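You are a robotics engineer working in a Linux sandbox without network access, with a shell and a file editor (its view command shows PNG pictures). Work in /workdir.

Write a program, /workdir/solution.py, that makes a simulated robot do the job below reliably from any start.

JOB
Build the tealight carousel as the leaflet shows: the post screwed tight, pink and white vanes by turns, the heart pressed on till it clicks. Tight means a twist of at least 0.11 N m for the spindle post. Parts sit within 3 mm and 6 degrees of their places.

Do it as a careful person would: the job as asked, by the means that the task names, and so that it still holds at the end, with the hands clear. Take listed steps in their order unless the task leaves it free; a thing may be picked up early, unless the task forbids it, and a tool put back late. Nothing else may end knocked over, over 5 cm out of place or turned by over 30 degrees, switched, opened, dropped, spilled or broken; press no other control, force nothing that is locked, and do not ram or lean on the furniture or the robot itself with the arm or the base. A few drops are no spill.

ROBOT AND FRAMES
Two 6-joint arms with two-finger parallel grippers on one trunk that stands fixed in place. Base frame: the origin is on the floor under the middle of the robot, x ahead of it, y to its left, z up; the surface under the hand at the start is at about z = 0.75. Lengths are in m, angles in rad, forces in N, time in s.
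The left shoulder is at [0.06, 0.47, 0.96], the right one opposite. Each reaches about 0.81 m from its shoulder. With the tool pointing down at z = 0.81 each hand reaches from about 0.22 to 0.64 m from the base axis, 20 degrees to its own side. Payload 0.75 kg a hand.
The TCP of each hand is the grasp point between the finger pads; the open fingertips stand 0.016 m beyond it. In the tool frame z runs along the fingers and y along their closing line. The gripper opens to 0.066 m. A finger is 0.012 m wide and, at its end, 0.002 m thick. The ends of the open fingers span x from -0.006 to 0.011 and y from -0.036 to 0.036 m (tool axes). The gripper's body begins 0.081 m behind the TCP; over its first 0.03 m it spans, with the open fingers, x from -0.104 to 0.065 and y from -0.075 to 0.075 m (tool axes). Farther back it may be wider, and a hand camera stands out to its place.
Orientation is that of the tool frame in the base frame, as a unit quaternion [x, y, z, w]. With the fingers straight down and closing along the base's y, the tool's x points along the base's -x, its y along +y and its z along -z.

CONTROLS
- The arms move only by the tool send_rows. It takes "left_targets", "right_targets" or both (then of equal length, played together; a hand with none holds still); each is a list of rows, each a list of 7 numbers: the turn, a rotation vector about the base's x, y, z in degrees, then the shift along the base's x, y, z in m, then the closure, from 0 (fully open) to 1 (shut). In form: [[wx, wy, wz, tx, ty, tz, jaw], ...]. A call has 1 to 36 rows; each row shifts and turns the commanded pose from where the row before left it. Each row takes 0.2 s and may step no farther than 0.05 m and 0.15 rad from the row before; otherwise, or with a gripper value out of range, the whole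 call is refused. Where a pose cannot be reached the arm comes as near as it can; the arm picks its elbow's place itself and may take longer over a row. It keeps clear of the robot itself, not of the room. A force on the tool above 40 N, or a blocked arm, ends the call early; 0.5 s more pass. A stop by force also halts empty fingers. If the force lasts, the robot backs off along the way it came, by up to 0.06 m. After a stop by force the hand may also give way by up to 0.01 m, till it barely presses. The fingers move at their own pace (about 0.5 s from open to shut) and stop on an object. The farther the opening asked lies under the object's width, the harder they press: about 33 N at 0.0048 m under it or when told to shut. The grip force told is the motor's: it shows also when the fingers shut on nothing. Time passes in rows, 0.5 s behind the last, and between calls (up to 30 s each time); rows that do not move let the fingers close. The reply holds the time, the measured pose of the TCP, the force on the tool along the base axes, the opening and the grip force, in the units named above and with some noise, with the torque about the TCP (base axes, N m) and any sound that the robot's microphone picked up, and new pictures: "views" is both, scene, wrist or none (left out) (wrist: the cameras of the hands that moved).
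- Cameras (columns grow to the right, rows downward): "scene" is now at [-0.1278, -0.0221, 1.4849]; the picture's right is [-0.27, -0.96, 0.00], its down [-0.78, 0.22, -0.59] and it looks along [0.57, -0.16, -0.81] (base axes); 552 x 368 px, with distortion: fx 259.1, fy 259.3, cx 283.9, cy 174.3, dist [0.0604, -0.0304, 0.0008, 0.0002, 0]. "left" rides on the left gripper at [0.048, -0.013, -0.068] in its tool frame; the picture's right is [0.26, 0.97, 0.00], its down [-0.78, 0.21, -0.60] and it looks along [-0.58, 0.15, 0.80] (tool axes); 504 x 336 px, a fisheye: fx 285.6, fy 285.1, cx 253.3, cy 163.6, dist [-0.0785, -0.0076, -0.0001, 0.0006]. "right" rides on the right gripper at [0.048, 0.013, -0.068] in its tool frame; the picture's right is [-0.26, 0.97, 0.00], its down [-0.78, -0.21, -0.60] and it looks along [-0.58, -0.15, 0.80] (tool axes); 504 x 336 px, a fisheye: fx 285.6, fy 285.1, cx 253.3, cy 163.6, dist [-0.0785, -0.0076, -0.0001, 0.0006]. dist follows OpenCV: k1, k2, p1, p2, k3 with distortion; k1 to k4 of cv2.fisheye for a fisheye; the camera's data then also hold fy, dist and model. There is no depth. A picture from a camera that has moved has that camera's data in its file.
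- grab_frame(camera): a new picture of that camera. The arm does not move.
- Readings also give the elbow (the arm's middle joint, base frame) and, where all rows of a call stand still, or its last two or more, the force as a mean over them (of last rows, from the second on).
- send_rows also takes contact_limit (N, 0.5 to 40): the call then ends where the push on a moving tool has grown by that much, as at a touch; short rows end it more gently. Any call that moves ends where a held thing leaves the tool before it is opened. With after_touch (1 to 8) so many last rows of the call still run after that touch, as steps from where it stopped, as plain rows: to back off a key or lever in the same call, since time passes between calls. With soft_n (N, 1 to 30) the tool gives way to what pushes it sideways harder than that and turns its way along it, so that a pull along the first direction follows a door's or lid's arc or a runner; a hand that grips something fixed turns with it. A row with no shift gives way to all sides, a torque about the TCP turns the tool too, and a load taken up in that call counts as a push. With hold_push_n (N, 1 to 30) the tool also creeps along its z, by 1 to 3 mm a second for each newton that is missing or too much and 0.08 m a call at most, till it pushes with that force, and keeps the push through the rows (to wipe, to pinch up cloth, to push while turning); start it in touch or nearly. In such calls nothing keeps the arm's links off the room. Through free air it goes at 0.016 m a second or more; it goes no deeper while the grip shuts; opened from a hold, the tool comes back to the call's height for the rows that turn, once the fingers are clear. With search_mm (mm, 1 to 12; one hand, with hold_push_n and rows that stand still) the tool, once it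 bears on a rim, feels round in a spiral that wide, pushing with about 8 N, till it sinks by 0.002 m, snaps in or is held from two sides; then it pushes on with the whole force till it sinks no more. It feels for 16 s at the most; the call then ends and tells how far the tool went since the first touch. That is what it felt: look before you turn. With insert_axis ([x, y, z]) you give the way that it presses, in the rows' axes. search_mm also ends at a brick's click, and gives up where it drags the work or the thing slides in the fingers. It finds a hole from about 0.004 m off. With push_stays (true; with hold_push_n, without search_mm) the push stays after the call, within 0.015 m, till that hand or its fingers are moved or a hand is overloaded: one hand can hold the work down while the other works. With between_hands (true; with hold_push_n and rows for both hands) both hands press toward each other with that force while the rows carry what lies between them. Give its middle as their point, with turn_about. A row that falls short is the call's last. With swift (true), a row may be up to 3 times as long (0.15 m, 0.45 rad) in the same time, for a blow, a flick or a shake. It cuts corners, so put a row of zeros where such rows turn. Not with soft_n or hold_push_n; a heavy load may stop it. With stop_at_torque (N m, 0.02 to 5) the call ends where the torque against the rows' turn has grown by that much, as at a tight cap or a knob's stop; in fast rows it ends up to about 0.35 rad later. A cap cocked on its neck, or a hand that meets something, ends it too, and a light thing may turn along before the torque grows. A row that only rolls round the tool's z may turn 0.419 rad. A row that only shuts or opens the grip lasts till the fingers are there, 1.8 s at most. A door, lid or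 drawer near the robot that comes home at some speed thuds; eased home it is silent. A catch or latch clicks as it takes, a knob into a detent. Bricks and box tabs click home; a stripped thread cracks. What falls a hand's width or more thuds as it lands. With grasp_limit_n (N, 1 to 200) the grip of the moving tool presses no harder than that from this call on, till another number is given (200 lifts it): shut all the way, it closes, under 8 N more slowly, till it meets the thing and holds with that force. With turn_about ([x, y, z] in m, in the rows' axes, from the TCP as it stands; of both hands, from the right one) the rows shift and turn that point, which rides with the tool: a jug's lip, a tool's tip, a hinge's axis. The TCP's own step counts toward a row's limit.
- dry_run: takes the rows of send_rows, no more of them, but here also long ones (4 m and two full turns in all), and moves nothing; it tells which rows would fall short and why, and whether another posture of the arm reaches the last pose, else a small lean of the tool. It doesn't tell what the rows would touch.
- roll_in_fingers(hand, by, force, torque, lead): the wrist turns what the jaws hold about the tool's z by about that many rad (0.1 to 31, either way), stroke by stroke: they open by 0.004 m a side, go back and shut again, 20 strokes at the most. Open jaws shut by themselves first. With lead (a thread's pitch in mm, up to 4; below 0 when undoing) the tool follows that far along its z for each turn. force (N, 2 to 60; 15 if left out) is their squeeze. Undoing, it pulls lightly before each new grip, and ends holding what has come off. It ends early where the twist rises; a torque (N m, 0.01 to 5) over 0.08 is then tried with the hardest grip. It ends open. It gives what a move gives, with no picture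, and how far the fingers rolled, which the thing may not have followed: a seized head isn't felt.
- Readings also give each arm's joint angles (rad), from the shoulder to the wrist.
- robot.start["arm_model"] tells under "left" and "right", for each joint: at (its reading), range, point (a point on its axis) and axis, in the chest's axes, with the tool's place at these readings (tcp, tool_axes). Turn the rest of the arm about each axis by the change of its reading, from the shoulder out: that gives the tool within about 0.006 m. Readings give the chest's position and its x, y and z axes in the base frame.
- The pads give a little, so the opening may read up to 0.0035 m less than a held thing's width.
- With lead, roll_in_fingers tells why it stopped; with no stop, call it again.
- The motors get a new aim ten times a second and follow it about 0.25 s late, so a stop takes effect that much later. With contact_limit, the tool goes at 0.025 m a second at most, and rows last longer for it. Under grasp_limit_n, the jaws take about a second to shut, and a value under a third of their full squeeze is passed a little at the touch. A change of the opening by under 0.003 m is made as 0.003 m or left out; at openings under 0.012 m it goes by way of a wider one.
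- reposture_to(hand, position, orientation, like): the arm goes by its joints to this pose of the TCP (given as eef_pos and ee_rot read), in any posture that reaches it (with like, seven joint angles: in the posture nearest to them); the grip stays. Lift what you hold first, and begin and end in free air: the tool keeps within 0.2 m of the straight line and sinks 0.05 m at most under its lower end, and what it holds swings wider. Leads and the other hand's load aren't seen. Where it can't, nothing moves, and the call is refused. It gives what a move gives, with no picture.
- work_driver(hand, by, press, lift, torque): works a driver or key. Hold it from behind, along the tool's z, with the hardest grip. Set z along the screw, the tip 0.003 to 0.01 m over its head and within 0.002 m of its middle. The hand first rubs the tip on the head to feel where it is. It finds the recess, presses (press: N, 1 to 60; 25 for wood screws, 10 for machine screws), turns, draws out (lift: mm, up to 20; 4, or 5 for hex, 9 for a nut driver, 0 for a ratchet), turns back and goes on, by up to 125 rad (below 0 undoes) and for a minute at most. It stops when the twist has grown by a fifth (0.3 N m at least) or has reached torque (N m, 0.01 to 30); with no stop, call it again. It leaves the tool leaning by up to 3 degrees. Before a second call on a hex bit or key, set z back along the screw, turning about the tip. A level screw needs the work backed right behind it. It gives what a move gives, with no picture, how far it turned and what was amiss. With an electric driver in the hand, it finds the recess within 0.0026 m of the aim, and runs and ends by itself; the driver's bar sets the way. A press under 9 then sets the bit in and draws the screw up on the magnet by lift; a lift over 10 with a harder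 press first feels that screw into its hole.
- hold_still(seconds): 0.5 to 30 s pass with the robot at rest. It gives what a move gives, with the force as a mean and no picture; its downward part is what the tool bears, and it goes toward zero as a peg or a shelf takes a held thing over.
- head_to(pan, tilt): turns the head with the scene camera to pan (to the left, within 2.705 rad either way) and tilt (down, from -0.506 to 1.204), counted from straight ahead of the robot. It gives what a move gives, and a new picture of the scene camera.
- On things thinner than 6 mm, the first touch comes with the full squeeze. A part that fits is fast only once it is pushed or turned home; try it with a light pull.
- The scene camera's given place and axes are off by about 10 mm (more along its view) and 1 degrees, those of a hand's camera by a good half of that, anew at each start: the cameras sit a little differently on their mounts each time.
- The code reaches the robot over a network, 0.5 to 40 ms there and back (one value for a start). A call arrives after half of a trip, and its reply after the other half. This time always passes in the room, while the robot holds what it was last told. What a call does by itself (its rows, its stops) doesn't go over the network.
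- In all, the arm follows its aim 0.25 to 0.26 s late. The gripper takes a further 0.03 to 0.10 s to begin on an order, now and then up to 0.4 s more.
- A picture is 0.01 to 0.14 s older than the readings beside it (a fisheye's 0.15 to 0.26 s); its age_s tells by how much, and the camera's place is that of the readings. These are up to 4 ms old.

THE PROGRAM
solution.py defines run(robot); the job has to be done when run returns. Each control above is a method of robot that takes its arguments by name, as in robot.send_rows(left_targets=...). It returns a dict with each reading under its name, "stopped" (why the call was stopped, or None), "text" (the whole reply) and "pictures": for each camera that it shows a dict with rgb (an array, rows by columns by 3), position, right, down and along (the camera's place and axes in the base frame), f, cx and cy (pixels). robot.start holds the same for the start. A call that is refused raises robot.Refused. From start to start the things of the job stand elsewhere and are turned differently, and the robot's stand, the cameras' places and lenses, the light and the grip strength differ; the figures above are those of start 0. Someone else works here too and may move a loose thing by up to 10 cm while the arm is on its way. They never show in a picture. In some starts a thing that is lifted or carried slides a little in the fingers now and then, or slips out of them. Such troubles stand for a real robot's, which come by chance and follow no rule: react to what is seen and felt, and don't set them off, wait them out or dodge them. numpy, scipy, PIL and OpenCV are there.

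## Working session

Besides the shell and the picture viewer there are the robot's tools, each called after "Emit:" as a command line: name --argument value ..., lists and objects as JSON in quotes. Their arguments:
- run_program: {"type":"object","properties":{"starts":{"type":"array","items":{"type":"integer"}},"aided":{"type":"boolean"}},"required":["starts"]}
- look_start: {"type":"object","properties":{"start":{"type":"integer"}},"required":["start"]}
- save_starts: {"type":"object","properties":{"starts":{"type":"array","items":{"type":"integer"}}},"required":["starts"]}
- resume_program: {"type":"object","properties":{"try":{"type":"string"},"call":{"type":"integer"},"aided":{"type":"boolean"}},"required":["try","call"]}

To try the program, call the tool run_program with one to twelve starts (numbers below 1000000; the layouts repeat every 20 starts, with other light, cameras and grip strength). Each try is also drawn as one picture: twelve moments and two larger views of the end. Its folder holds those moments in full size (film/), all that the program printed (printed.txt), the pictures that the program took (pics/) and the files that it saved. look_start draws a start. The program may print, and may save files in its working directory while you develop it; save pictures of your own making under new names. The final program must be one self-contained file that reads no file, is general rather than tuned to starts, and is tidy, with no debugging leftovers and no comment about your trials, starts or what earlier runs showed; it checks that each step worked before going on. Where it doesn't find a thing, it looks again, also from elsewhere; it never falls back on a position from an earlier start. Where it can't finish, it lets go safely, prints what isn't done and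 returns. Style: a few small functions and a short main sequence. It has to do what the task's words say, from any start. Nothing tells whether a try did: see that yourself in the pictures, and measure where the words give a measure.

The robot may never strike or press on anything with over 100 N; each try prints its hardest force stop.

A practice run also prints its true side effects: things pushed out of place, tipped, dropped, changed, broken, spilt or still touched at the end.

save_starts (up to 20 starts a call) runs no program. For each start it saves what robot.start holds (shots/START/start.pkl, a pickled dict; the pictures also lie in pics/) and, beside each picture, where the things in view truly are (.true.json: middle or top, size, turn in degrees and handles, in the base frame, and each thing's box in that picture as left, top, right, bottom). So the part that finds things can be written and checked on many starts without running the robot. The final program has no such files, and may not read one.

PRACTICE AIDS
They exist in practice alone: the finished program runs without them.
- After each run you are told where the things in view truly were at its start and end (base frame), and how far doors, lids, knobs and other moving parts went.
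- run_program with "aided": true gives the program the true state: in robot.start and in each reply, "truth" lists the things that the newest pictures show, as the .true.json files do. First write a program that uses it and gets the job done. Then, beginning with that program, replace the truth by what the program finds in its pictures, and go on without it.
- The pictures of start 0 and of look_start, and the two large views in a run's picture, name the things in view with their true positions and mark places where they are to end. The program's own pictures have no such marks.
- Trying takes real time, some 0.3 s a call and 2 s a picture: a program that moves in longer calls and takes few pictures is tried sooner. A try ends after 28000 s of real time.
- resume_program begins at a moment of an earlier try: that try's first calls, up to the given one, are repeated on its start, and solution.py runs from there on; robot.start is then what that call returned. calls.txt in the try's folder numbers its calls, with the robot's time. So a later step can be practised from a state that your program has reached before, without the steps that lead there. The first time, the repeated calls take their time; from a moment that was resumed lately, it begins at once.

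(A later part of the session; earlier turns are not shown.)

```bash
cd /workdir; cat src/d_arm.py src/e_parts.py
```

```text
# ---------------------------------------------------------------- the arms

SHOULDERS = {"left": np.array([0.06, 0.47, 0.96]), "right": np.array([0.06, -0.47, 0.96])}
UPPER_ARM, FOREARM, HAND = 0.30594, 0.3, 0.1997
SOFTNESS = np.array([0.24, 0.24, 0.24, 1.05, 0.82, 1.05])  # degrees for each N m
PLAY = np.array([0.32, 0.8, 0.6, 0.28, 0.16, 0.36])  # degrees to either side
WANDER = np.array([0.1, 0.22, 0.36, 0.19, 0.25, 0.19])  # degrees by which the motors' aims stray anew in every long move
OPEN = 0.066
TIP = np.array([3.4, 0.0, 14.9]) * MM


def aim(azimuth, tilt, roll=0.0):
    """A tool that points down, swung by tilt towards azimuth."""
    return turn("z", azimuth) @ turn("y", 180 - tilt) @ turn("z", roll)


def forward(side, q):
    return (pose(SHOULDERS[side]) @ turn("z", q[0]) @ turn("y", q[1]) @ shift(z=UPPER_ARM) @ turn("y", q[2]) @ shift(z=FOREARM)
            @ turn("z", q[3]) @ turn("y", q[4]) @ turn("z", q[5]) @ shift(z=HAND))


def joints(side, tool):
    """The joint angles for a tool pose, or for each of many."""
    x, y, z = np.moveaxis(tool[..., :3, 3] - HAND * tool[..., :3, 2] - SHOULDERS[side], -1, 0)
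    elbow = np.arccos(np.clip((x * x + y * y + z * z - UPPER_ARM ** 2 - FOREARM ** 2) / (2 * UPPER_ARM * FOREARM), -1, 1))
    waist = np.arctan2(y, x)
    lean = np.arctan2(np.hypot(x, y), z) - np.arctan2(FOREARM * np.sin(elbow), UPPER_ARM + FOREARM * np.cos(elbow))
    cw, sw, cp, sp = (f(a)[..., None] for a in (waist, lean + elbow) for f in (np.cos, np.sin))
    ahead, aside, up = cw * tool[..., 0, :3] + sw * tool[..., 1, :3], cw * tool[..., 1, :3] - sw * tool[..., 0, :3], tool[..., 2, :3]
    across, along = cp * ahead - sp * up, sp * ahead + cp * up
    wrist = np.arctan2(aside[..., 2], across[..., 2]), np.arccos(np.clip(along[..., 2], -1, 1)), np.arctan2(along[..., 1], -along[..., 0])
    return np.degrees(np.stack([waist, lean, elbow, *wrist], -1))


def weight_on(q):
    """Roughly the torque (N m) with which the arm's own weight turns each joint."""
    s = np.sin(np.radians([q[1], q[1] + q[2], q[3], q[4]]))
    c = np.cos(np.radians([q[1], q[1] + q[2], q[3], q[4]]))
    elbow = 2.47 * s[1] + 0.53 * (s[1] * c[3] + c[1] * c[2] * s[3])
    return np.array([0, 4.07 * s[0] + elbow, elbow, -0.53 * s[1] * s[2] * s[3], 0.53 * (s[1] * c[2] * c[3] + c[1] * s[3]), 0])


class Calibration:
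    """Where a tool and its camera truly are on the board, given the readings. Learned from every picture.

    The state holds the errors of the shoulder's place, the joints' zeros and their sag, of the camera's mount,
    and what is left over in the present posture.
    """

    LEFT_OVER = np.diag(spread(0.3, 0.06))

    def __init__(self, side, board, mount):
        self.side, self.root, self.mount = side, inverse(board) @ pose(SHOULDERS[side]), mount
        self.state, self.pictures = np.zeros(30), 0
        self.doubt = np.diag(np.r_[np.diag(spread((20, 20, 4), (0.4, 0.4, 2))), np.square([0.1, 1.5, 1.5, 3, 3, 4]),
                                   np.square([0.01, 0.15, 0.22, 0.75, 0.75, 0.01]), np.diag(spread(7, 0.9)), self.LEFT_OVER])

    def tool(self, q, state=None):
        x = self.state if state is None else state
        arm = pose(-SHOULDERS[self.side]) @ forward(self.side, q + x[6:12] + x[12:18] * weight_on(q))
        return nudged(nudged(self.root, x[:6]) @ arm, x[24:])

    def lens(self, state=None):
        return nudged(self.mount, (self.state if state is None else state)[18:24])

    def rough_joints(self, tools):
        return joints(self.side, pose(SHOULDERS[self.side]) @ inverse(nudged(self.root, self.state[:6])) @ tools) - self.state[6:12]

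    def joints(self, tool):
        q = self.rough_joints(nudged(tool, -self.state[24:]))
        return q - self.state[12:18] * weight_on(q - self.state[12:18] * weight_on(q))

    def forget(self, degrees):
        kept = np.r_[np.ones(24), np.full(6, np.exp(-degrees / 40))]
        self.state, self.doubt = self.state * kept, self.doubt * np.outer(kept, kept)
        self.doubt[24:, 24:] += np.diag(self.LEFT_OVER) * (1 - kept[-1] ** 2)

    def loosen(self):
        """Allows for the board having been pushed a little."""
        self.doubt[:6, :6] += spread((3, 3, 0), (0, 0, 0.5))
        self.pictures = min(self.pictures, 2)

    def expected(self, camera):
        """How the state moves what a camera at camera(state) sees, and the covariance of that."""
        at = camera(self.state)
        slopes = np.array([difference(at @ inverse(camera(self.state + 1e-5 * axis)), np.eye(4)) for axis in np.eye(30)]).T / 1e-5
        return slopes, slopes @ self.doubt @ slopes.T

    def learn(self, view, shape, camera, reaches, at=np.eye(4)):
        """Corrects the state by a known shape; camera(state) is the camera's pose in that shape's frame."""
        view.pose = camera(self.state)
        slopes, expected = self.expected(camera)
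        found = fit([view], shape, at, expected, reaches)
        if found.support > 0.3 and found.count > 40:
            gain = self.doubt @ slopes.T @ np.linalg.inv(expected)
            self.state = self.state + gain @ difference(found.pose, np.eye(4))
            self.doubt = self.doubt - gain @ (expected - found.doubt) @ gain.T
        view.pose = camera(self.state)
        return found


def sag(q):
    """How far (degrees) the arm's weight pulls each joint off its command."""
    return weight_on(q) * SOFTNESS


def best_shift(cost):
    """The shift of up to about 2 cm with the least cost, found on ever finer grids."""
    best = np.zeros(3)
    for size in (2.5 * MM, 0.8 * MM, 0.2 * MM, 0.05 * MM):
        trials = best + size * np.mgrid[-6:7, -6:7, -6:7].reshape(3, -1).T
        best = trials[np.argmin(cost(trials))]
    return best


class Arm:
    """One arm. A joint follows its command only once that has crossed the joint's play, so each move leads by that much."""

    def __init__(self, robot, side, board):
        self.robot, self.side, self.jaw, self.clicked, self.mishaps = robot, side, 0.0, False, []
        self.read(robot.start)
        self.command = forward(side, self.q - sag(self.q))
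        self.widths, self.stray, self.unsure = PLAY, np.zeros(6), np.array([np.diag([0.5, 0.2 * width, 0]) ** 2 for width in PLAY])
        self.calibration = Calibration(side, board, inverse(self.reading) @ camera_of(robot.start["pictures"][side]))
        self.shoulder = self.calibration.root[:3, 3]

    def read(self, reply):
        self.reply, self.gap = reply, reply[self.side + "_finger_gap"]
        mirror = 1 if self.side == "right" else -1
        counts = np.degrees(np.delete(reply[self.side + "_joint angles"], 2)) * [mirror, 1, 1, mirror, 1, mirror] + [0, 11.24, -11.15, 0, 0, 0]
        self.reading = pose(reply[self.side + "_eef_pos"], forward(self.side, counts)[:3, :3])
        self.q = joints(self.side, self.reading)
        self.clicked |= "snap" in str(reply.get("heard"))

    @property
    def pose(self):
        return self.calibration.tool(self.q)

    @property
    def eye(self):
        return (self.pose @ self.calibration.lens())[:3, 3]

    @property
    def shape(self):
        return hand_shape(round(self.gap / MM))

    def limbs(self, tool, gap):
        """The hand and the forearm at a tool pose."""
        q = self.calibration.rough_joints(tool) + self.calibration.state[6:12]
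        elbow = nudged(self.calibration.root, self.calibration.state[:6]) @ turn("z", q[0]) @ turn("y", q[1]) @ shift(z=UPPER_ARM) @ turn("y", q[2])
        return [(hand_shape(round(gap / MM)), tool), (FOREARM_SHAPE, elbow)]

    def play(self, q):
        return self.widths * [1, 0.2 + weight_on(q)[1] / 6, 1, 1, 1, 1]

    def send(self, commands, **options):
        """Plays commanded poses as rows. Returns whether the robot took them as they were."""
        start, rows, plain = self.q, [], True
        for command in commands:
            step = difference(command, self.command)
            count = int(max(np.linalg.norm(step[:3]) / 0.048, np.linalg.norm(step[3:]) / 0.145)) + 1
            rows += [[*np.degrees(step[3:] / count).round(6).tolist(), *(step[:3] / count).tolist(), self.jaw]] * count
            self.command = command
        while rows and plain:
            self.read(self.robot.send_rows(**{self.side + "_targets": rows[:36]}, **options))
            stopped, rows = self.reply["stopped"], rows[36:]
            plain = not (stopped or "hold_push_n" in options or any("out of reach" in key for key in self.reply))
        moved = np.linalg.norm(self.q - start)
        self.unsure[:, 0, 0] += min(moved, 60) / 1200
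        self.calibration.forget(moved)
        if not plain:
            self.relax()
        if stopped and "hold_push_n" not in options:
            raise Trouble("the %s arm was %s" % (self.side, stopped))
        return plain

    def relax(self):
        """Sets the command anew, such that the arm rests where it is."""
        self.command, self.stray = forward(self.side, self.q - sag(self.q)), np.zeros(6)
        q0 = self.q  # dev
        self.read(self.robot.reposture_to(hand=self.side, position=self.command[:3, 3].tolist(), like=list(self.reply[self.side + "_joint angles"]),
                                          orientation=Rotation.from_matrix(self.command[:3, :3]).as_quat().tolist()))
        self.unsure[:, 0, 0] += 0.1
        note("    relax", self.q - q0, difference(forward(self.side, self.q), forward(self.side, q0))[:3] * 1000, np.array(self.reply[self.side + "_ft_force"]))  # dev

    def correct(self, ways, misses):
        """Joints that were pushed show where the command truly stands, how wide their play is and how their aim has strayed."""
        slopes = np.c_[np.abs(ways), -ways, np.abs(ways)]
        spreads = np.einsum("jab,jb->ja", self.unsure, slopes)
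        gains = spreads / ((slopes * spreads).sum(1) + 0.05 ** 2)[:, None]
        self.unsure -= gains[:, :, None] * spreads[:, None]
        self.command = forward(self.side, joints(self.side, self.command) + (gains[:, 0] + gains[:, 2]) * misses)
        self.widths, self.stray = np.clip(self.widths + gains[:, 1] * misses, 0.1, 1.25 * PLAY), self.stray + gains[:, 2] * misses

    def swing(self, path, free=True, rest=True):
        """Runs through joint angles and rests in the middle of the play. Only a free move teaches the arm its play."""
        self.command, self.stray = forward(self.side, joints(self.side, self.command) - self.stray), np.zeros(6)
        self.unsure[:, 2], self.unsure[:, :, 2], self.unsure[:, 2, 2] = 0, 0, WANDER ** 2
        last, commands = self.q, []
        for goal in path:
            stride = difference(forward(self.side, goal), forward(self.side, last))
            count = int(max(np.linalg.norm(stride[:3]) / 0.035, np.linalg.norm(stride[3:]) / 0.12, np.abs(goal - last).max() / 12)) + 1
            ways = np.sign(goal - last) * (np.abs(goal - last) > 0.12)
            commands += [q - sag(q) + ways * self.play(q) for q in np.linspace(last, goal, count + 1)[1:]]
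            last = goal
        commands += ([commands[-1]] * 2 + [last - sag(last)]) * rest
        if self.send([forward(self.side, q) for q in commands]) and free:
            self.correct(ways, self.q - last)

    def line(self, goal, free=True, pace=0.008):
        """Takes the tool along a straight line."""
        start = self.pose
        step = difference(goal, start)
        count = int(max(np.linalg.norm(step[:3]) / pace, np.linalg.norm(step[3:]) / 0.06)) + 1
        self.swing([self.calibration.joints(nudged(start, step * k / count)) for k in range(1, count + 1)], free)

    def slide(self, offset, point=TIP, free=True, pace=0.003):
        """Shifts a point of the tool by a few mm. The command does not turn, which keeps the motors' aim steadier."""
        q, command, commands, play = self.q, self.command, [], self.play(self.q)
        start = place(self.calibration.tool(q), point)
        count = int(np.linalg.norm(offset) / pace) + 1
        for k in range(1, count + 1):
            here = place(self.calibration.tool(q), point)
            lever = self.lever(q, point)
            slack = joints(self.side, command) + sag(q) - q
            rates = np.array([joints(self.side, pose(MM * axis) @ command) + sag(q) - q - slack for axis in np.eye(3)]) / MM

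            def moves(shifts):
                pull = slack + shifts @ rates
                return pull - np.clip(pull, -play, play)

            def tension(shifts):
                return (((slack + shifts @ rates) / play) ** 4).sum(-1)

            wanted = start + np.multiply(offset, k / count) - here
            step = best_shift(lambda s: ((moves(s) @ lever - wanted) ** 2).sum(-1) / MM ** 2 + 0.02 * (moves(s) ** 2).sum(-1) + 1e-4 * tension(s))
            command, moved = pose(step) @ command, moves(step)
            q, slack = q + moved, slack + step @ rates - moved
            commands.append(command)
        ways, before = np.sign(moved) * (np.abs(moved) > 0.005), self.q
        self.unsure[:, 2, 2] += (0.4 * WANDER) ** 2
        if self.send(commands + [command] * 2 + [pose(best_shift(tension)) @ command]) and free:
            self.correct(np.where(np.abs(self.q - q) > 0.12, np.sign(self.q - before), ways), self.q - q)

    def trim(self, goal, point, within, tries=6):
        """Brings a point of the tool to within so many mm (level, upright) of where the goal pose has it."""
        for _ in range(tries):
            miss = place(goal, point) - place(self.pose, point)
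            note("      trim", miss * 1000, np.array(self.reply[self.side + "_ft_force"]))  # dev
            if np.hypot(*miss[:2]) < within[0] * MM and abs(miss[2]) < within[1] * MM:
                return True
            self.slide(miss, point) if np.linalg.norm(miss) < 5 * MM else self.line(goal)
        return False

    def lever(self, q, point):
        """How far each joint moves a point of the tool for each degree."""
        here = place(self.calibration.tool(q), point)
        return np.array([place(self.calibration.tool(q + axis / 100), point) - here for axis in np.eye(6)]) * 100

    def press(self, q, point, newtons):
        """Presses straight down with a point of the tool, by leading each joint as far as its share of the load bends it."""
        torques = np.degrees(self.lever(q, point) @ -UP) * newtons
        self.send([forward(self.side, q - sag(q) + SOFTNESS * torques + np.tanh(3 * torques) * self.play(q))] * 3)

    def feel(self, point):
        """Bears down on a rim and feels round for the hole."""
        self.press(self.q, point, 2)
        self.send([self.command] * 3, hold_push_n=3, insert_axis=[0, 0, -1], search_mm=3)
        note("    feel", said(self)[:2], np.array(self.reply[self.side + "_ft_force"]))  # dev

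    def grip(self, gap, force=200):
        self.jaw = float(np.clip(1 - gap / OPEN, 0, 1))
        for _ in range(3):
            self.send([self.command], grasp_limit_n=force)
            if gap or self.reply[self.side + "_gripper_force"] > 0.6 * min(force, 20):
                break


# ---------------------------------------------------------------- finding the parts

Grasp = namedtuple("Grasp", "tool width fits")
Kind = namedtuple("Kind", "name shape colour count sure force grasps rests leans yaws rolls", defaults=[(0,)])


def pinches(point, width, frames, leans, fits=True, rolls=(0,)):
    """Grasps with the fingertips at a point (mm) of the part. Those that fit serve to set it into its place."""
    return [Grasp(pose(np.multiply(point, MM)) @ frame @ aim(0, lean, roll) @ pose(-TIP), width * MM, fits)
            for frame in frames for lean in leans for roll in rolls]


def about(start, step):
    return [turn("z", yaw) for yaw in range(start, 360, step)]


def lying(roll, pitch=0):
    return turn("y", pitch) @ turn("x", roll)


LEVEL = [np.eye(4)]
EITHER_WAY = (0, 180)
VANE_GRASPS = (pinches((3, 0, 4.5), 9.6, LEVEL, (-44, -36, -28, -20), True, EITHER_WAY)
               + pinches((3, 0, 4.5), 9.6, LEVEL, (0, 15, 30), False, EITHER_WAY)
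               + pinches((17, 0, 4.5), 9.6, LEVEL, (-30, -15, 0, 15), False, EITHER_WAY)
               + pinches((17, 0, 8.1), 9.6, [lying(180)], (-15, 0, 15), False, EITHER_WAY)
               + pinches((16, 1.5, 6.3), 12.6, [lying(90)], (-30, -15, 0, 15, 30), False, EITHER_WAY)
               + pinches((24, 1.5, 6.3), 12.6, [lying(90)], (-30, -15, 0, 15, 30), False, EITHER_WAY)
               + pinches((58, -5.3, 3.6), 1.8, [lying(118)], (-25, 0, 25), False, EITHER_WAY)
               + pinches((0, 0, -5.5), 7, [lying(180) @ turn("z", 90)], (-60, -45, -30, 0, 30, 45, 60), False, EITHER_WAY))
HEART_GRASPS = [grasp for sign in (1, -1) for grasp in (
    pinches((0, 1.5 * sign, 8.5), 15.8, [turn("z", 90 * sign)], (36, 44, 52), True, EITHER_WAY)
    + pinches((0, 1.5 * sign, 8.5), 15.8, [turn("z", 90 * sign)], (70, 85, 100, 115, 130, 142), False, EITHER_WAY)
    + pinches((0, 1.5 * sign, 21), 42.4, [lying(94 * sign)], (-48, -35, -20, 20, 35, 48), False, EITHER_WAY))]
KINDS = {kind.name: kind for kind in (
    Kind("plinth", PLINTH, "grey", 1, 0.62, 0, [], [], LEVEL, range(0, 90, 15)),
    Kind("post", POST, "gold", 1, 0.62, 200, pinches((0, 0, 82), 24.2, about(0, 15), (32, 38, 45)), LEVEL, LEVEL, [0]),
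    Kind("hub", HUB, "brown", 1, 0.62, 200, pinches((0, 0, 7), 57.2, about(30, 60), (15, 25, 32, 40, 48)), LEVEL, LEVEL, range(0, 60, 15)),
    Kind("heart", HEART, "red", 1, 0.62, 200, HEART_GRASPS, [lying(94), lying(-94)], [lying(94)], range(0, 360, 20)),
    *[Kind(colour + " vane", VANES[colour], colour, 3, 0.75, 200, VANE_GRASPS, [lying(-38, 11), lying(-74, -6), lying(-100, -13), lying(170)],
           [lying(roll) for roll in range(-165, 180, 30)], range(0, 360, 15), (0, 12, -12)) for colour in VANES],
    Kind("tealight", TEALIGHT, "wax", 4, 0.82, 14, pinches((0, 0, 10.5), 38, about(0, 20), (0, 12, 24, 34)), LEVEL, LEVEL, [0]))}


def grounded(shape, at):
    """The pose raised or lowered till the shape just touches the board."""
    return shift(z=-place(at, shape.corners)[:, 2].min()) @ at


def seeds(views, kind, count):
    """The small spots on and round the board that have the part's colour in most pictures."""
    grid = np.mgrid[-260:221:4, -480:481:4].transpose(1, 2, 0) * MM
    merit, found = np.zeros(grid.shape[:2]), []
    for height in (60 * MM,) if kind.name == "post" else (3 * MM, 14 * MM, 26 * MM):
        evidence = np.array([view.evidence(kind.colour, np.dstack([grid, np.full(grid.shape[:2], height)])) for view in views])
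        agreement = cv2.GaussianBlur(evidence.sum(0) / (np.abs(evidence).sum(0) + 1), (0, 0), 1.0)
        merit = np.maximum(merit, np.minimum(cv2.morphologyEx(agreement, cv2.MORPH_TOPHAT, np.ones((14, 14))), agreement + 0.7))
    merit[(grid[..., 0] > 0.19) | (np.linalg.norm(grid, axis=2) < 92 * MM) & (kind.colour in ("white", "wax", "gold"))] = 0
    while len(found) < count and merit.max() > 0.3:
        peak = np.argmax(merit)
        blobs = cv2.connectedComponents((merit > 0.55 * merit.max()).astype(np.uint8))[1]
        away = np.linalg.norm(grid - grid.reshape(-1, 2)[peak], axis=2)
        found.append(grid[(blobs == blobs.flat[peak]) & (away < 1.6 * kind.shape.radius)].mean(0))
        merit[np.minimum(away, np.linalg.norm(grid - found[-1], axis=2)) < 25 * MM] = 0
    return found


def weigh(views, kind, guess):
    """The fit from this guess and its merit."""
    found = fit(views, kind.shape, guess, spread(4, 10), (10, 7, 5, 3, 2), [(BOARD, np.eye(4))])
    sunk = ramp(-clearance(kind.shape, found.pose, ROOM, np.eye(4), 0), 0, 4 * MM)
    return (1 - 0.7 * sunk) * found.support ** 3 * coverage(views, kind.shape, found.pose[None])[0] / max(len(views), 1), kind, found


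def examine(views, kind, spot):
    """The poses in which a part of this kind best explains what the pictures show round a spot."""
    views = [view for view in views if view.shows(np.array([[*spot, 0.015]]))[0]]
    views = sorted(views, key=lambda view: np.linalg.norm(view.pose[:2, 3] - spot))[:5]
    middle = np.concatenate([spots for colour, spots, _ in kind.shape.skin if colour == kind.colour]).mean(0)
    poses = [turn("z", yaw) @ lean for lean in kind.leans for yaw in kind.yaws]
    poses = np.array([shift(*spot - place(at, middle)[:2]) @ grounded(kind.shape, at) for at in poses])
    scores, options = coverage(views, kind.shape, poses), []
    for attempt in range(8):
        if views and np.isfinite(scores.max()) and (attempt < 2 or 0.22 < max(option[2].support for option in options) < 0.8):
            guess = poses[np.argmax(scores)]
            scores[np.einsum("ijk,jk->i", poses[:, :3, :3], guess[:3, :3]) > 2.2] = -np.inf
            at = search(lambda trials: coverage(views, kind.shape, trials @ pose(-middle)), guess @ pose(middle), spread(7, 12), 6, 80)
            options.append(weigh(views, kind, at @ pose(-middle)))
            if "vane" in kind.name and options[-1][2].support > 0.45:
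                options.append(weigh(views, kind, options[-1][2].pose @ shift(z=12.8 * MM) @ turn("x", 180)))
    return options


class Part:
    """A thing of the kit. Its pose is kept relative to what carries it: a hand, another part or (None) the board.

    Once it has entered its place it is not lifted again; begun then tells how to take hold of it and where it is to go.
    """

    def __init__(self, kind, at):
        self.kind, self.shape, self.at = kind, kind.shape, at
        self.on, self.grasp, self.begun, self.fitted = None, None, None, False

    @property
    def pose(self):
        return self.on.pose @ self.at if self.on else self.at

    @property
    def middle(self):
        return place(self.pose, self.shape.middle)

    @property
    def held(self):
        return isinstance(self.on, Arm)

    def put(self, at, on=None):
        self.at, self.on = inverse(on.pose) @ at if on else at, on


def find_parts(views, known):
    """The parts that the pictures show and that the known ones still lack: the clear ones at once, then the best of the rest."""
    def lacking(kind):
        return kind.count - sum(part.kind is kind for part in parts)

    def admit(options, slack):
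        for merit, kind, found in sorted(options, key=lambda option: -option[0]):
            new = Part(kind, found.pose)
            if merit > 0 and found.support > kind.sure - slack and lacking(kind) and all(np.linalg.norm(new.middle - p.middle) > 0.024 for p in parts):
                new.found = merit, found  # dev
                parts.append(new)

    parts, unclear = list(known), []
    for kind in filter(lacking, KINDS.values()):
        for spot in seeds(views, kind, 20):
            taken = [np.linalg.norm(place(p.pose, p.shape.points)[:, :2] - spot, axis=1).min() < 0.012 for p in parts if p.kind is kind]
            if lacking(kind) and not any(taken):
                options = examine(views, kind, spot)
                admit(options, 0.0)
                unclear += options
    admit(unclear, 0.12)
    return parts[len(known):]
```

```bash
cd /workdir; cat src/f_cell.py src/g_plan.py
```

```text
# ---------------------------------------------------------------- the work cell (frame: the board's top under the plinth's middle)

WORKING_RANGE = np.array([[-85, -90, 25, -125, 13, -162], [85, 78, 150, 125, 120, 162]])


def strain(q, slack=0):
    """How awkward a posture is; infinite where it lies more than slack outside the arm's working range."""
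    _, _, elbow, twist, pitch, roll = np.moveaxis(q, -1, 0)
    works = np.all((q > WORKING_RANGE[0] - slack) & (q < WORKING_RANGE[1] + slack), -1)
    return np.where(works, 3 * ramp(-elbow, -50, -25) ** 2 + 3 * ramp(-pitch, -30, -13) ** 2 + (twist / 90) ** 2 + (roll / 160) ** 4, np.inf)


def viewpoint(target, rotation, distance):
    """The tool pose from which the hand's camera sees the target just beyond the fingertips."""
    return pose(target) @ rotation @ shift(*-(np.array([0.048, 0, -0.068]) + distance * unit(np.array([-0.42, 0, 0.9]))))


def find_board(view, guess, doubt):
    """The pose near guess that puts the teal board and the gap of its plinth where the picture has them."""
    grid = np.mgrid[-232:193:14, -420:421:14].reshape(2, -1).T
    radius = np.linalg.norm(grid, axis=1)
    spots = np.c_[grid, 12.0 * (radius < 84)] * MM
    weights = np.where((np.abs(grid - [-20, 0]) < [170, 380]).all(1) & (radius > 84), 1.0, -1.0) * np.where(np.abs(radius - 84) < 30, 3, 1)
    return search(lambda poses: view.evidence("teal", place(poses, spots)) @ weights, guess, doubt, 8, 300)


class Cell:
    """The two arms and what is known of the things on the board."""

    def __init__(self, robot):
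        self.robot, self.plinth, self.parts = robot, Part(KINDS["plinth"], np.eye(4)), []
        picture = robot.head_to(pan=0.0, tilt=0.9)["pictures"]["scene"]
        view = View(picture, camera_of(picture))
        self.board = board = find_board(view, shift(0.5, 0, 0.759), spread((70, 100, 0.1), (0.01, 0.01, 8)))
        self.arms = {side: Arm(robot, side, board) for side in SHOULDERS}

    def other(self, arm):
        return self.arms["left" if arm.side == "right" else "right"]

    def loose(self, *names):
        return [part for part in self.parts if part.kind.name in names and not part.fitted]

    def fitted(self, *names):
        return [part for part in self.parts if part.kind.name in names and part.fitted]

    def room_for(self, shape, at, enough, ignoring=()):
        things = [(FIXTURES, np.eye(4))] + [(p.shape, p.pose) for p in self.parts if p not in ignoring and not p.held]
        for thing in things:
            enough = clearance(shape, at, *thing, enough)
        return enough

    def bulk(self, arm, tool):
        """The forearm, the hand and its load at a tool pose."""
        return arm.limbs(tool, arm.gap) + [(p.shape, tool @ p.at) for p in self.parts if p.on is arm]

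    def leeway(self, arm, tool, enough):
        """How far the hand and its load keep from everything at a tool pose; the other hand counts as wider than it is."""
        other = self.other(arm)
        for load in self.bulk(arm, tool):
            enough = self.room_for(*load, enough)
            for thing in self.bulk(other, other.pose):
                enough = clearance(*load, *thing, enough + 0.025) - 0.025
        return enough

    def travel(self, arm, goal):
        """Takes the hand to a pose in free air: straight through the joint angles or by way of higher places."""
        def above(tool, height):
            inward = unit((arm.shoulder - tool[:3, 3]) * [1, 1, 0])
            options = [arm.calibration.joints(pose(height * UP + k * inward) @ tool) for k in (0, 0.02, 0.05, 0.1)]
            return next((q for q in options if q[2] > 25), options[-1])

        def passable(path, margin):
            return all(self.leeway(arm, arm.calibration.tool(q), margin + MM) >= margin for start, end in zip(path, path[1:])
                       for q in np.linspace(start, end, int(np.abs(end - start).max() / 2.5) + 2)[1:])

        ends = min(self.leeway(arm, tool, 0.02) for tool in (arm.pose, goal))
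        heights = sorted(itertools.product((0, 0.04, 0.09, 0.16, 0.24), repeat=2), key=sum)
        for margin, (first, last) in itertools.product((ends - 3 * MM, min(ends - 3 * MM, 6 * MM)), heights):
            path = [arm.q] + [above(tool, h) for tool, h in ((arm.pose, first), (goal, last)) if h] + [arm.calibration.joints(goal)]
            if passable(path, margin):
                return arm.swing(path[1:])
        raise Trouble("the %s arm finds no free way" % arm.side)

    def park(self, arm):
        sign = np.sign(arm.shoulder[1])
        aside = pose(arm.shoulder * [1, 1, 0] + [0.26, -0.02 * sign, 0.25]) @ aim(-5 * sign, 0)
        if np.linalg.norm(difference(aside, arm.pose)[:3]) > 0.03:
            self.travel(arm, aside)

    def look(self, *arms):
        """Takes a picture with each of these hands and tunes their calibration by it."""
        reply = self.robot.send_rows(views="wrist", **{arm.side + "_targets": [[0.0] * 6 + [arm.jaw]] for arm in arms})
        for arm in self.arms.values():
            arm.read(reply)
        return [self.register(arm, reply["pictures"][arm.side]) for arm in arms]

    def register(self, arm, picture):
        view, known = View(picture, np.eye(4)), arm.calibration
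        if known.pictures < 6 and arm.gap > 0.06:
            known.learn(view, arm.shape, known.lens, (5, 3, 2) if known.pictures else (30, 20, 12, 8, 5, 3, 2))

        def camera(state):
            return known.tool(arm.q, state) @ known.lens(state)

        view.pose = camera(known.state)
        view.screens = [(a.shape, a.pose) for a in self.arms.values()] + [(p.shape, p.pose) for p in self.parts]
        if not known.pictures:
            doubt = known.doubt
            known.learn(view, KIT, camera, (12, 8, 5, 3, 2), find_board(view, np.eye(4), 3 * known.expected(camera)[1]))
            known.doubt = doubt
        found = known.learn(view, BOARD if self.parts else KIT, camera, (16, 12, 8, 5, 3, 2) if known.pictures < 4 else (5, 3, 2))
        view.found = found  # dev
        note("       reg", arm.side, "%.2f" % found.support, found.count, difference(found.pose, np.eye(4))[:3] * 1000)  # dev
        view.screens = [(a.shape, a.pose) for a in self.arms.values()]
        known.pictures += found.support > 0.3
        return view

    def survey(self, variety):
        """Pictures of the whole board, beginning with the plinth from several sides. With variety they are taken from other places."""
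        views = []
        for arm in self.arms.values():
            self.park(self.other(arm))
            arm.grip(OPEN)
            sign, towards = np.sign(arm.shoulder[1]), heading(-arm.shoulder)
            stations = [(0, 0, towards, 18, 0, 0.27), (0, 0, towards, 25, 60, 0.25), (0, 0, towards + 25 * sign, 20, -60, 0.25),
                        (-140, 90, towards / 2, -8, 0, 0.27), (-130, 280, 0, -10, 0, 0.27), (-30, 340, -50 * sign, -15, 0, 0.27),
                        (40, 310, 0, -5, 0, 0.27), (-10, 180, towards, -5, 0, 0.27), (70, 110, towards, 12, 0, 0.28)]
            for x, y, azimuth, tilt, roll, distance in stations + variety * RANDOM.normal(0, [45, 45, 20, 6, 20, 0], (len(stations), 6)):
                options = [viewpoint([x * MM, sign * y * MM, 0], aim(azimuth, tilt + more, roll), distance + farther)
                           for farther in (0, 0.04, 0.08) for more in (0, 6, 12, 20)]
                for tool in options:
                    if strain(arm.calibration.joints(tool)) < 3 and self.leeway(arm, tool, 0.021) > 0.02:
                        self.travel(arm, tool)
                        views += self.look(arm)
                        break
        return views


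# ---------------------------------------------------------------- choosing grasps

Carry = namedtuple("Carry", "arm grasp gap roll to final")
VANE_NAMES = ("pink vane", "white vane")
LAST_PARTS = (*VANE_NAMES, "heart")


def rolled(degrees):
    """A vane turns like this about its bar when fingers shut on it askew, or let it go short of its rest."""
    return shift(z=6.3 * MM) @ turn("x", degrees) @ shift(z=-6.3 * MM)


def on_plinth(cell, part):
    return np.linalg.norm((part.middle - cell.plinth.middle)[:2]) < 84 * MM and part.middle[2] > 18 * MM


def resting_places(cell, part):
    """Poses on free spots of the board in which the part could be put down for a new grasp."""
    shape = part.shape
    things = np.concatenate([BOARD.points[BOARD.points[:, 2] > MM]] + [place(p.pose, p.shape.points) for p in cell.parts if p is not part])
    spots = [spot for spot in itertools.product(np.arange(-0.13, 0.111, 0.04), np.arange(-0.32, 0.321, 0.04))
             if np.linalg.norm(spot - cell.plinth.pose[:2, 3]) > 0.15 and np.linalg.norm(things[:, :2] - spot, axis=1).min() > shape.radius + 0.006]
    poses = [grounded(shape, yaw @ rest @ pose(-shape.middle)) for rest in part.kind.rests for yaw in about(0, 20)]
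    return [shift(*spot) @ at for spot in spots for at in poses]


def hold_costs(poses, arm, grasp, gap, floor):
    """How awkward the grasp is with the part in each of the poses. Postures like those of earlier mishaps cost more."""
    tools, costs = poses @ grasp.tool, np.full(len(poses), np.inf)
    fair = np.flatnonzero(tools[:, 2, 2] < -0.45)
    fair = fair[(tools[fair, 2, :3] @ hand_shape(round(gap / MM)).corners.T).min(1) + tools[fair, 2, 3] > floor[fair]]
    q = arm.calibration.rough_joints(tools[fair])
    costs[fair] = strain(q) + sum(3 * np.exp(-((q - mishap) ** 2).sum(-1) / 1500) for mishap in arm.mishaps)
    return costs


def graspable(cell, part, at, arm, grasp, gap, margin, rotor=False):
    """Whether the open hand can come in and out with the part lying at a pose; if asked, also past the finished rotor."""
    limbs = (limb for back in (0, 0.012, 0.03, 0.05) for limb in arm.limbs(at @ grasp.tool @ shift(z=-back), gap))
    return all(cell.room_for(*limb, 2 * margin, [part]) >= margin
               and not (rotor and clearance(*limb, CAROUSEL, cell.plinth.pose, 2 * margin) < margin) for limb in limbs)


def plan(cell, part, goals, fitting=True):
    """The first carry on the easiest way to one of the goals, where need be by putting the part down and grasping it anew."""
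    rotor = fitting and part.kind.name in LAST_PARTS and not on_plinth(cell, part)
    holds, rolls, places = list(itertools.product(cell.arms.values(), part.kind.grasps)), part.kind.rolls, resting_places(cell, part)
    for stops, spare, margin in (([], 11 * MM, 4 * MM), (places, 11 * MM, 4 * MM), (places, 7 * MM, MM)):
        poses = np.array([part.pose, *goals, *stops])
        final = np.isin(np.arange(len(poses)), np.arange(len(goals)) + 1)
        gaps = [min(grasp.width + spare, OPEN) for _, grasp in holds]
        floor = np.where(np.arange(len(poses)), margin - 1.8 * MM, -9 * MM)
        costs = np.dstack([np.transpose([hold_costs(poses @ rolled(roll), *hold, gap, floor) for hold, gap in zip(holds, gaps)])
                           + (roll / 14) ** 2 for roll in rolls])
        costs[final] *= 1 + fitting
        costs[final | (poses[:, 2, 2] > 0.97), :, 1:] = np.inf
        costs[:, [abs(grasp.tool[0, 1]) > 0.9 for _, grasp in holds], 1:] = np.inf
        costs[np.ix_(final, [fitting and not grasp.fits for _, grasp in holds])] = np.inf
        best, checked = costs.min(2), set()
        while route := [(p, h, costs[p, h].argmin()) for p, h in easiest(best, final)]:
            for p, h, r in route:
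                if (p, h, r) not in checked and not (final[p] and fitting):
                    checked.add((p, h, r))
                    if not graspable(cell, part, poses[p] @ rolled(rolls[r]), *holds[h], gaps[h], margin, rotor):
                        costs[p, h, r] = np.inf
                        best[p, h] = costs[p, h].min()
                        break
            else:
                (_, h, first), (p, _, second) = route[:2]
                return Carry(*holds[h], gaps[h], rolled(rolls[first]), poses[p] @ rolled(rolls[second]), final[p])
    return None


def easiest(costs, final, carries=4):
    """The cheapest chain of (pose, hold) pairs that leads from the first pose to a final one."""
    ahead = [np.where(final, 0.0, np.inf)]
    for _ in range(carries):
        ahead.append(np.minimum(ahead[0], (costs + (costs + ahead[-1][:, None]).min(0)).min(1) + 4))
    p, route = 0, []
    while np.isfinite(ahead.pop()[p]) and not final[p]:
        totals = costs[p] + costs + ahead[-1][:, None]
        to, h = np.unravel_index(np.argmin(totals), totals.shape)
        route += [(p, h), (to, h)]
        p = to
    return route
```

```bash
cd /workdir; cat src/h_skills.py
```

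```text
# ---------------------------------------------------------------- picking up and putting down

IN_HAND = spread(0.7, 0.8), spread(2.5, 5)
SLACK = {"plinth": spread((2, 2, 0.1), (0.05, 0.05, 2)), "post": spread(1.5, (0.3, 0.3, 0.1)), "hub": spread((1, 1, 0.5), (1.5, 1.5, 6))}
FROM_ABOVE = -20, -5, 10, 25


def sight(cell, views, part, *doubts, or_at=()):
    """Corrects the part's pose by these pictures, with the first doubt that will do. Returns whether they show it there."""
    screens = [(BOARD, np.eye(4))] + [(p.shape, p.pose) for p in cell.parts if p is not part]
    on_board = not part.on and not on_plinth(cell, part) or part is cell.plinth
    shape = WAX if part.shape is TEALIGHT and not on_board else part.shape
    fits = [fit(views, shape, guess, doubt, (12, 8, 5, 3, 2) if doubt[0, 0] > 2 * MM ** 2 else (5, 3, 2), screens)
            for doubt in doubts for guess in (*or_at, part.pose)]
    found = next(found for found in fits if found.support >= max(other.support for other in fits) - 0.1)
    show(cell, views, part, found, shape)  # dev
    seen = found.support > (max(part.kind.sure - 0.3, 0.4) if on_board else 0.28) and found.count > 20
    if seen:
        part.put(found.pose, part.on)
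    return seen


def insist(cell, views, part, *doubts):
    if not sight(cell, views, part, *doubts):
        raise Trouble("the %s is not where it should be" % part.kind.name)


def watch(cell, arm, spot, across, distances=(0.16, 0.19, 0.23), tilts=(10, 22, 34, 46), elsewhere=False):
    """Takes this hand's camera to a place from which it sees the spot at a good angle to another line of sight."""
    tools = np.array([viewpoint(spot, aim(azimuth, tilt, roll), distance)
                      for azimuth in range(0, 360, 15) for tilt in tilts for roll in (-30, 0, 30) for distance in distances])
    eyes = (tools @ arm.calibration.lens())[:, :3, 3]
    angles = arm.calibration.rough_joints(tools)
    costs = (0.3 * strain(angles) + 3 * (unit(eyes - spot) @ unit(across)) ** 2 + 15 * np.linalg.norm(eyes - spot, axis=1)
             + np.abs(angles - arm.q).max(1) / 150 + 10 * elsewhere * (unit(eyes - spot) @ unit(arm.eye - spot) > 0.93))
    screens = cell.bulk(cell.other(arm), cell.other(arm).pose)[:1] + [(p.shape, p.pose) for p in cell.fitted(*VANE_NAMES)]
    around = spot + 6 * MM * np.array([[1, 0, 0.3], [-1, 0, 0.3], [0, 1, 0.3], [0, -1, 0.3]])
    for k in np.argsort(costs)[:np.isfinite(costs).sum()]:
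        hidden = np.any([shape.hides(place(inverse(at), around), place(inverse(at), eyes[k]), 0) for shape, at in screens], 0)
        if hidden.sum() < 2 and cell.leeway(arm, tools[k], 0.016) > 0.015:
            return cell.travel(arm, tools[k])
    raise Trouble("the %s hand finds no place to look from" % arm.side)


def close_in(part, arm, grasp, tool):
    """Brings the open fingers round the part, straight along their length, and shuts them."""
    arm.line(tool @ shift(z=-0.012))
    arm.trim(tool @ shift(z=-0.012), TIP, (1.5, 3))
    arm.line(tool)
    arm.trim(tool, TIP, (1.2, 1.0), 3)
    if np.linalg.norm(place(tool, TIP) - place(arm.pose, TIP)) > 4 * MM:
        raise Trouble("the fingers do not get round the %s" % part.kind.name)
    arm.grip(0, part.kind.force)
    note("gripped", part.kind.name, arm.side, arm.gap, grasp.width, arm.reply[arm.side + "_gripper_force"], difference(arm.pose, tool) * 1000)  # dev
    if not -min(4 * MM, 0.7 * grasp.width) < arm.gap - grasp.width < 2.5 * MM:
        raise Trouble("the fingers missed the %s" % part.kind.name)
    part.at = nudged(np.eye(4), difference(inverse(arm.pose) @ tool, np.eye(4)) * [1, 0, 1, 0, 1, 0]) @ inverse(grasp.tool)
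    part.on, part.grasp = arm, grasp


def take_hold(cell, part, carry):
    """Looks at the part from close by and grasps it."""
    arm, hold = carry.arm, carry.roll @ carry.grasp.tool
    cell.park(cell.other(arm))
    arm.grip(OPEN)
    watch(cell, arm, part.middle, (part.pose @ hold)[:3, :3] @ [-0.42, 0, 0.9], tilts=FROM_ABOVE)
    views = cell.look(arm)
    insist(cell, views, part, spread(3, 6))
    arm.grip(max(carry.gap, 0.04))
    cell.travel(arm, part.pose @ hold @ shift(z=-0.05))
    views += cell.look(arm)
    insist(cell, views[1:], part, spread(1, 2))
    insist(cell, views, part, spread(1.5, 4))
    arm.grip(carry.gap)
    close_in(part, arm, carry.grasp, part.pose @ hold)


def pick(cell, part, carry):
    take_hold(cell, part, carry)
    carry.arm.line(shift(z=0.05) @ carry.arm.pose, free=False)
    insist(cell, cell.look(carry.arm), part, *IN_HAND)


def back_off(arm):
    arm.grip(arm.gap + 10 * MM)
    arm.line(arm.pose @ shift(z=-0.045), free=False)


def let_go(part, on=None):
    arm = part.on
    part.put(part.pose, on)
    back_off(arm)


def lay_down(cell, part, at):
    """Puts the held part on the board and finds out how it has come to rest."""
    arm = part.on
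    cell.travel(arm, shift(z=0.04) @ at @ inverse(part.at))
    sight(cell, cell.look(arm), part, *IN_HAND)
    tool, hand = at @ inverse(part.at), hand_shape(round(arm.gap / MM) + 10).corners
    if not np.isfinite(strain(arm.calibration.joints(tool))) or place(tool, hand)[:, 2].min() < -3 * MM:
        tool = at @ part.grasp.tool
    tool[2, 3] -= place(tool, np.r_[hand, place(part.at, part.shape.corners)])[:, 2].min()
    arm.line(shift(z=0.005) @ tool)
    arm.trim(shift(z=MM) @ tool, TIP, (4, 0.8), 4)
    note("  laying", difference(part.pose, at) * 1000, np.array(arm.reply[arm.side + "_ft_force"]))  # dev
    let_go(part)
    arm.grip(OPEN)
    views = cell.look(arm)
    watch(cell, arm, part.middle, arm.eye - part.middle, tilts=FROM_ABOVE)
    views += cell.look(arm)
    options = [weigh(views, part.kind, part.pose)] + examine(views, part.kind, part.middle[:2])
    found = max(options, key=lambda option: option[0])[2]
    show(cell, views, part, found, part.shape)  # dev
    if found.support < part.kind.sure - 0.1:
        raise Trouble("the %s has not stayed where it was put" % part.kind.name)
    part.put(found.pose)
    checkpoint(cell, "laid")  # dev


def way_out(cell, part):
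    """The carry that takes a part towards a free spot well off the plinth."""
    spots = [at for at in resting_places(cell, part) if abs(place(at, part.shape.middle)[1] - cell.plinth.middle[1]) > 0.19
             and np.linalg.norm(place(at, part.shape.middle) - part.middle) > 0.1]
    return plan(cell, part, spots, fitting=False)


def free_up(cell, part):
    """Moves the part aside or, where no hand gets at it, the neighbour that is in the way. Returns whether it could."""
    for other in sorted(cell.loose(*list(KINDS)[1:]), key=lambda other: np.linalg.norm(other.middle - part.middle))[:4]:
        thinned = copy.copy(cell)
        thinned.parts = [p for p in cell.parts if p is part or p is not other]
        if way_out(thinned, part) and (carry := way_out(cell, other)):
            note("clear away", other.kind.name, carry.arm.side, other.pose[:3, 3] * 1000, carry.to[:3, 3] * 1000)  # dev
            pick(cell, other, carry)
            lay_down(cell, other, carry.to)
            return True
    return False


def prepare(cell, name, goals):
    """A loose part of this name and the carry that takes it to a goal, once it has been put down and grasped anew as often as that needs."""
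    parts = [part for part in cell.loose(name) if on_plinth(cell, part)] or cell.loose(name)
    if not parts:
        raise Trouble("a %s is missing" % name)
    for _ in range(8):
        part, carry = next(((part, carry) for part in parts if (carry := plan(cell, part, goals))), (parts[0], None))
        if not carry:
            if free_up(cell, part):
                continue
            break
        note("plan", part.kind.name, carry.arm.side, carry.final, [g is carry.grasp for g in part.kind.grasps].index(True), "gap", carry.gap, "roll %d" % heading(carry.roll[1:, 1]), part.pose[:3, 3] * 1000, "%d" % heading(part.pose[2, [2, 1]]), carry.to[:3, 3] * 1000, "%d" % heading(carry.to[2, [2, 1]]))  # dev
        if carry.final:
            return part, carry
        pick(cell, part, carry)
        lay_down(cell, part, carry.to)
        parts = [part]
    raise Trouble("no grasp takes a %s to its place" % name)


# ---------------------------------------------------------------- fitting a part onto another

def measure(cell, arm, part, base, goal):
    """How far the part at this hand is from a pose on the base, by the pictures of both hands."""
    for last in (False, False, True):
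        views = cell.look(*cell.arms.values())
        if sight(cell, views, base, SLACK[base.kind.name]):
            screens = [(p.shape, p.pose) for p in cell.parts if p is not base]
            for view in views:
                view.pose = base.pose @ inverse(fit([view], base.shape, base.pose, spread(0.5, 0.1), (3, 2), screens).pose) @ view.pose
            if sight(cell, views, part, *IN_HAND, or_at=[] if part.held else [base.pose @ goal]):
                note("  miss", difference(part.pose, base.pose @ goal) * [1000, 1000, 1000, 57.3, 57.3, 57.3])  # dev
                return difference(part.pose, base.pose @ goal)
        if not last:
            watch(cell, cell.other(arm), part.pose[:3, 3], arm.eye - part.pose[:3, 3], elsewhere=True)
    raise Trouble("the %s or the %s is not where it should be" % (part.kind.name, base.kind.name))


def align(cell, part, base, goal, within):
    """Brings the held part to within so many mm of a pose on the base."""
    arm = part.on
    for _ in range(5):
        miss = measure(cell, arm, part, base, goal)
        tool, askew = base.pose @ goal @ inverse(part.at), np.linalg.norm(miss[3:]) > np.radians(2)
        if np.isinf(strain(arm.calibration.joints(tool), 8)) or cell.room_for(arm.shape, tool, MM, [part]) < -2 * MM:
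            raise Trouble("the %s has shifted too far in the fingers" % part.kind.name)
        if askew:
            arm.line(tool)
        if not arm.trim(tool, part.at[:3, 3], (within, 1.2), 10):
            arm.relax()
        elif np.linalg.norm(miss[:2]) < 1.5 * MM and not askew:
            return


def hover(cell, part, base, goal, depth):
    """Takes the held part over its place on the base, which is so deep, and has the other hand watch."""
    arm, wanted = part.on, base.pose @ goal
    cell.travel(arm, shift(z=depth + 0.03) @ wanted @ inverse(part.at))
    arm.line(shift(z=depth + 0.007) @ wanted @ inverse(part.at))
    mouth = wanted[:3, 3] + depth * UP * ("vane" not in part.kind.name)
    watch(cell, cell.other(arm), mouth, arm.eye - mouth)


def lower(part, goal, tries):
    """Lets the held part down, too softly to harm what it meets. Returns whether it got as low as the goal."""
    for _ in range(tries):
        part.on.slide(goal[:3, 3] - part.pose[:3, 3] - MM * UP, part.at[:3, 3], free=False)
        note("    lower", (part.pose - goal)[:3, 3] * 1000, np.array(part.on.reply[part.on.side + "_ft_force"]))  # dev
        if part.pose[2, 3] < goal[2, 3] + 0.5 * MM:
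            return True
    return False


def bear_down(part, forces, done):
    """Presses on the held part with one force after the other till it is done, and eases off."""
    arm = part.on
    for newtons in forces:
        if done():
            break
        arm.press(arm.q, part.at[:3, 3], newtons)
        note("    press", newtons, part.pose[:3, 3] * 1000, arm.reply[arm.side + "_mean force"])  # dev
    arm.press(arm.q, part.at[:3, 3], 0.4)


def insert(cell, part, base, goal, depth):
    """Gets the held part into the mouth of its place. A hand that meets the rim slides on outward, so it aims a little short."""
    arm = part.on
    carry = Carry(arm, part.grasp, min(part.grasp.width + 10 * MM, OPEN), np.eye(4), goal, True)

    def entered():
        miss = difference(part.pose, base.pose @ goal)
        part.begun = carry if np.linalg.norm(miss[:2]) < 3 * MM and miss[2] < depth - 2 * MM else None
        return part.begun

    hover(cell, part, base, goal, depth)
    for attempt in range(6):
        short = 0.8 * MM * unit((arm.shoulder - base.middle) * [1, 1, 0]) @ base.pose[:3, :3]
        align(cell, part, base, pose(short + (depth + 2.2 * MM) * UP) @ goal, 0.5)
        checkpoint(cell, "aligned")  # dev
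        lower(part, base.pose @ shift(z=depth - 3.5 * MM) @ goal, 3)
        if not entered() and (attempt > 1 or part.shape is not POST):
            bear_down(part, (2, 4), entered)
            if not entered():
                arm.feel(part.at[:3, 3])
                entered()
        miss = measure(cell, arm, part, base, goal)
        if entered():
            return
        arm.line(shift(z=depth + 0.008 - miss[2]) @ arm.pose, free=False)
    raise Trouble("the %s does not go in" % part.kind.name)


def leave(cell, part, base, goal, within=1.6):
    """Lets the part go. Returns whether it sits in its place, no more than so many mm too high."""
    arm = part.on
    let_go(part, base)
    miss = measure(cell, arm, part, base, goal)
    part.fitted = np.linalg.norm(miss[:2]) < 2.5 * MM and miss[2] < within * MM and np.linalg.norm(miss[3:5]) < np.radians(6)
    note("DONE" if part.fitted else "NOT SEATED", part.kind.name, part.at[:3, 3] * 1000, truth(cell, part.kind.name), truth(cell, "plinth"))  # dev
    checkpoint(cell, part.kind.name)  # dev
    return part.fitted


def push_home(cell, part, base, goal):
    """Sinks a part that has entered its place. Where it binds, the fingers let go and take a fresh hold."""
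    arm = part.on
    for _ in range(3):
        if not lower(part, base.pose @ goal, 2):
            bear_down(part, (2, 5, 8), lambda: part.pose[2, 3] < (base.pose @ goal)[2, 3] + 0.5 * MM)
        if leave(cell, part, base, goal):
            return
        close_in(part, arm, part.grasp, part.pose @ part.grasp.tool)
    raise Trouble("the %s does not sit in its place" % part.kind.name)
```

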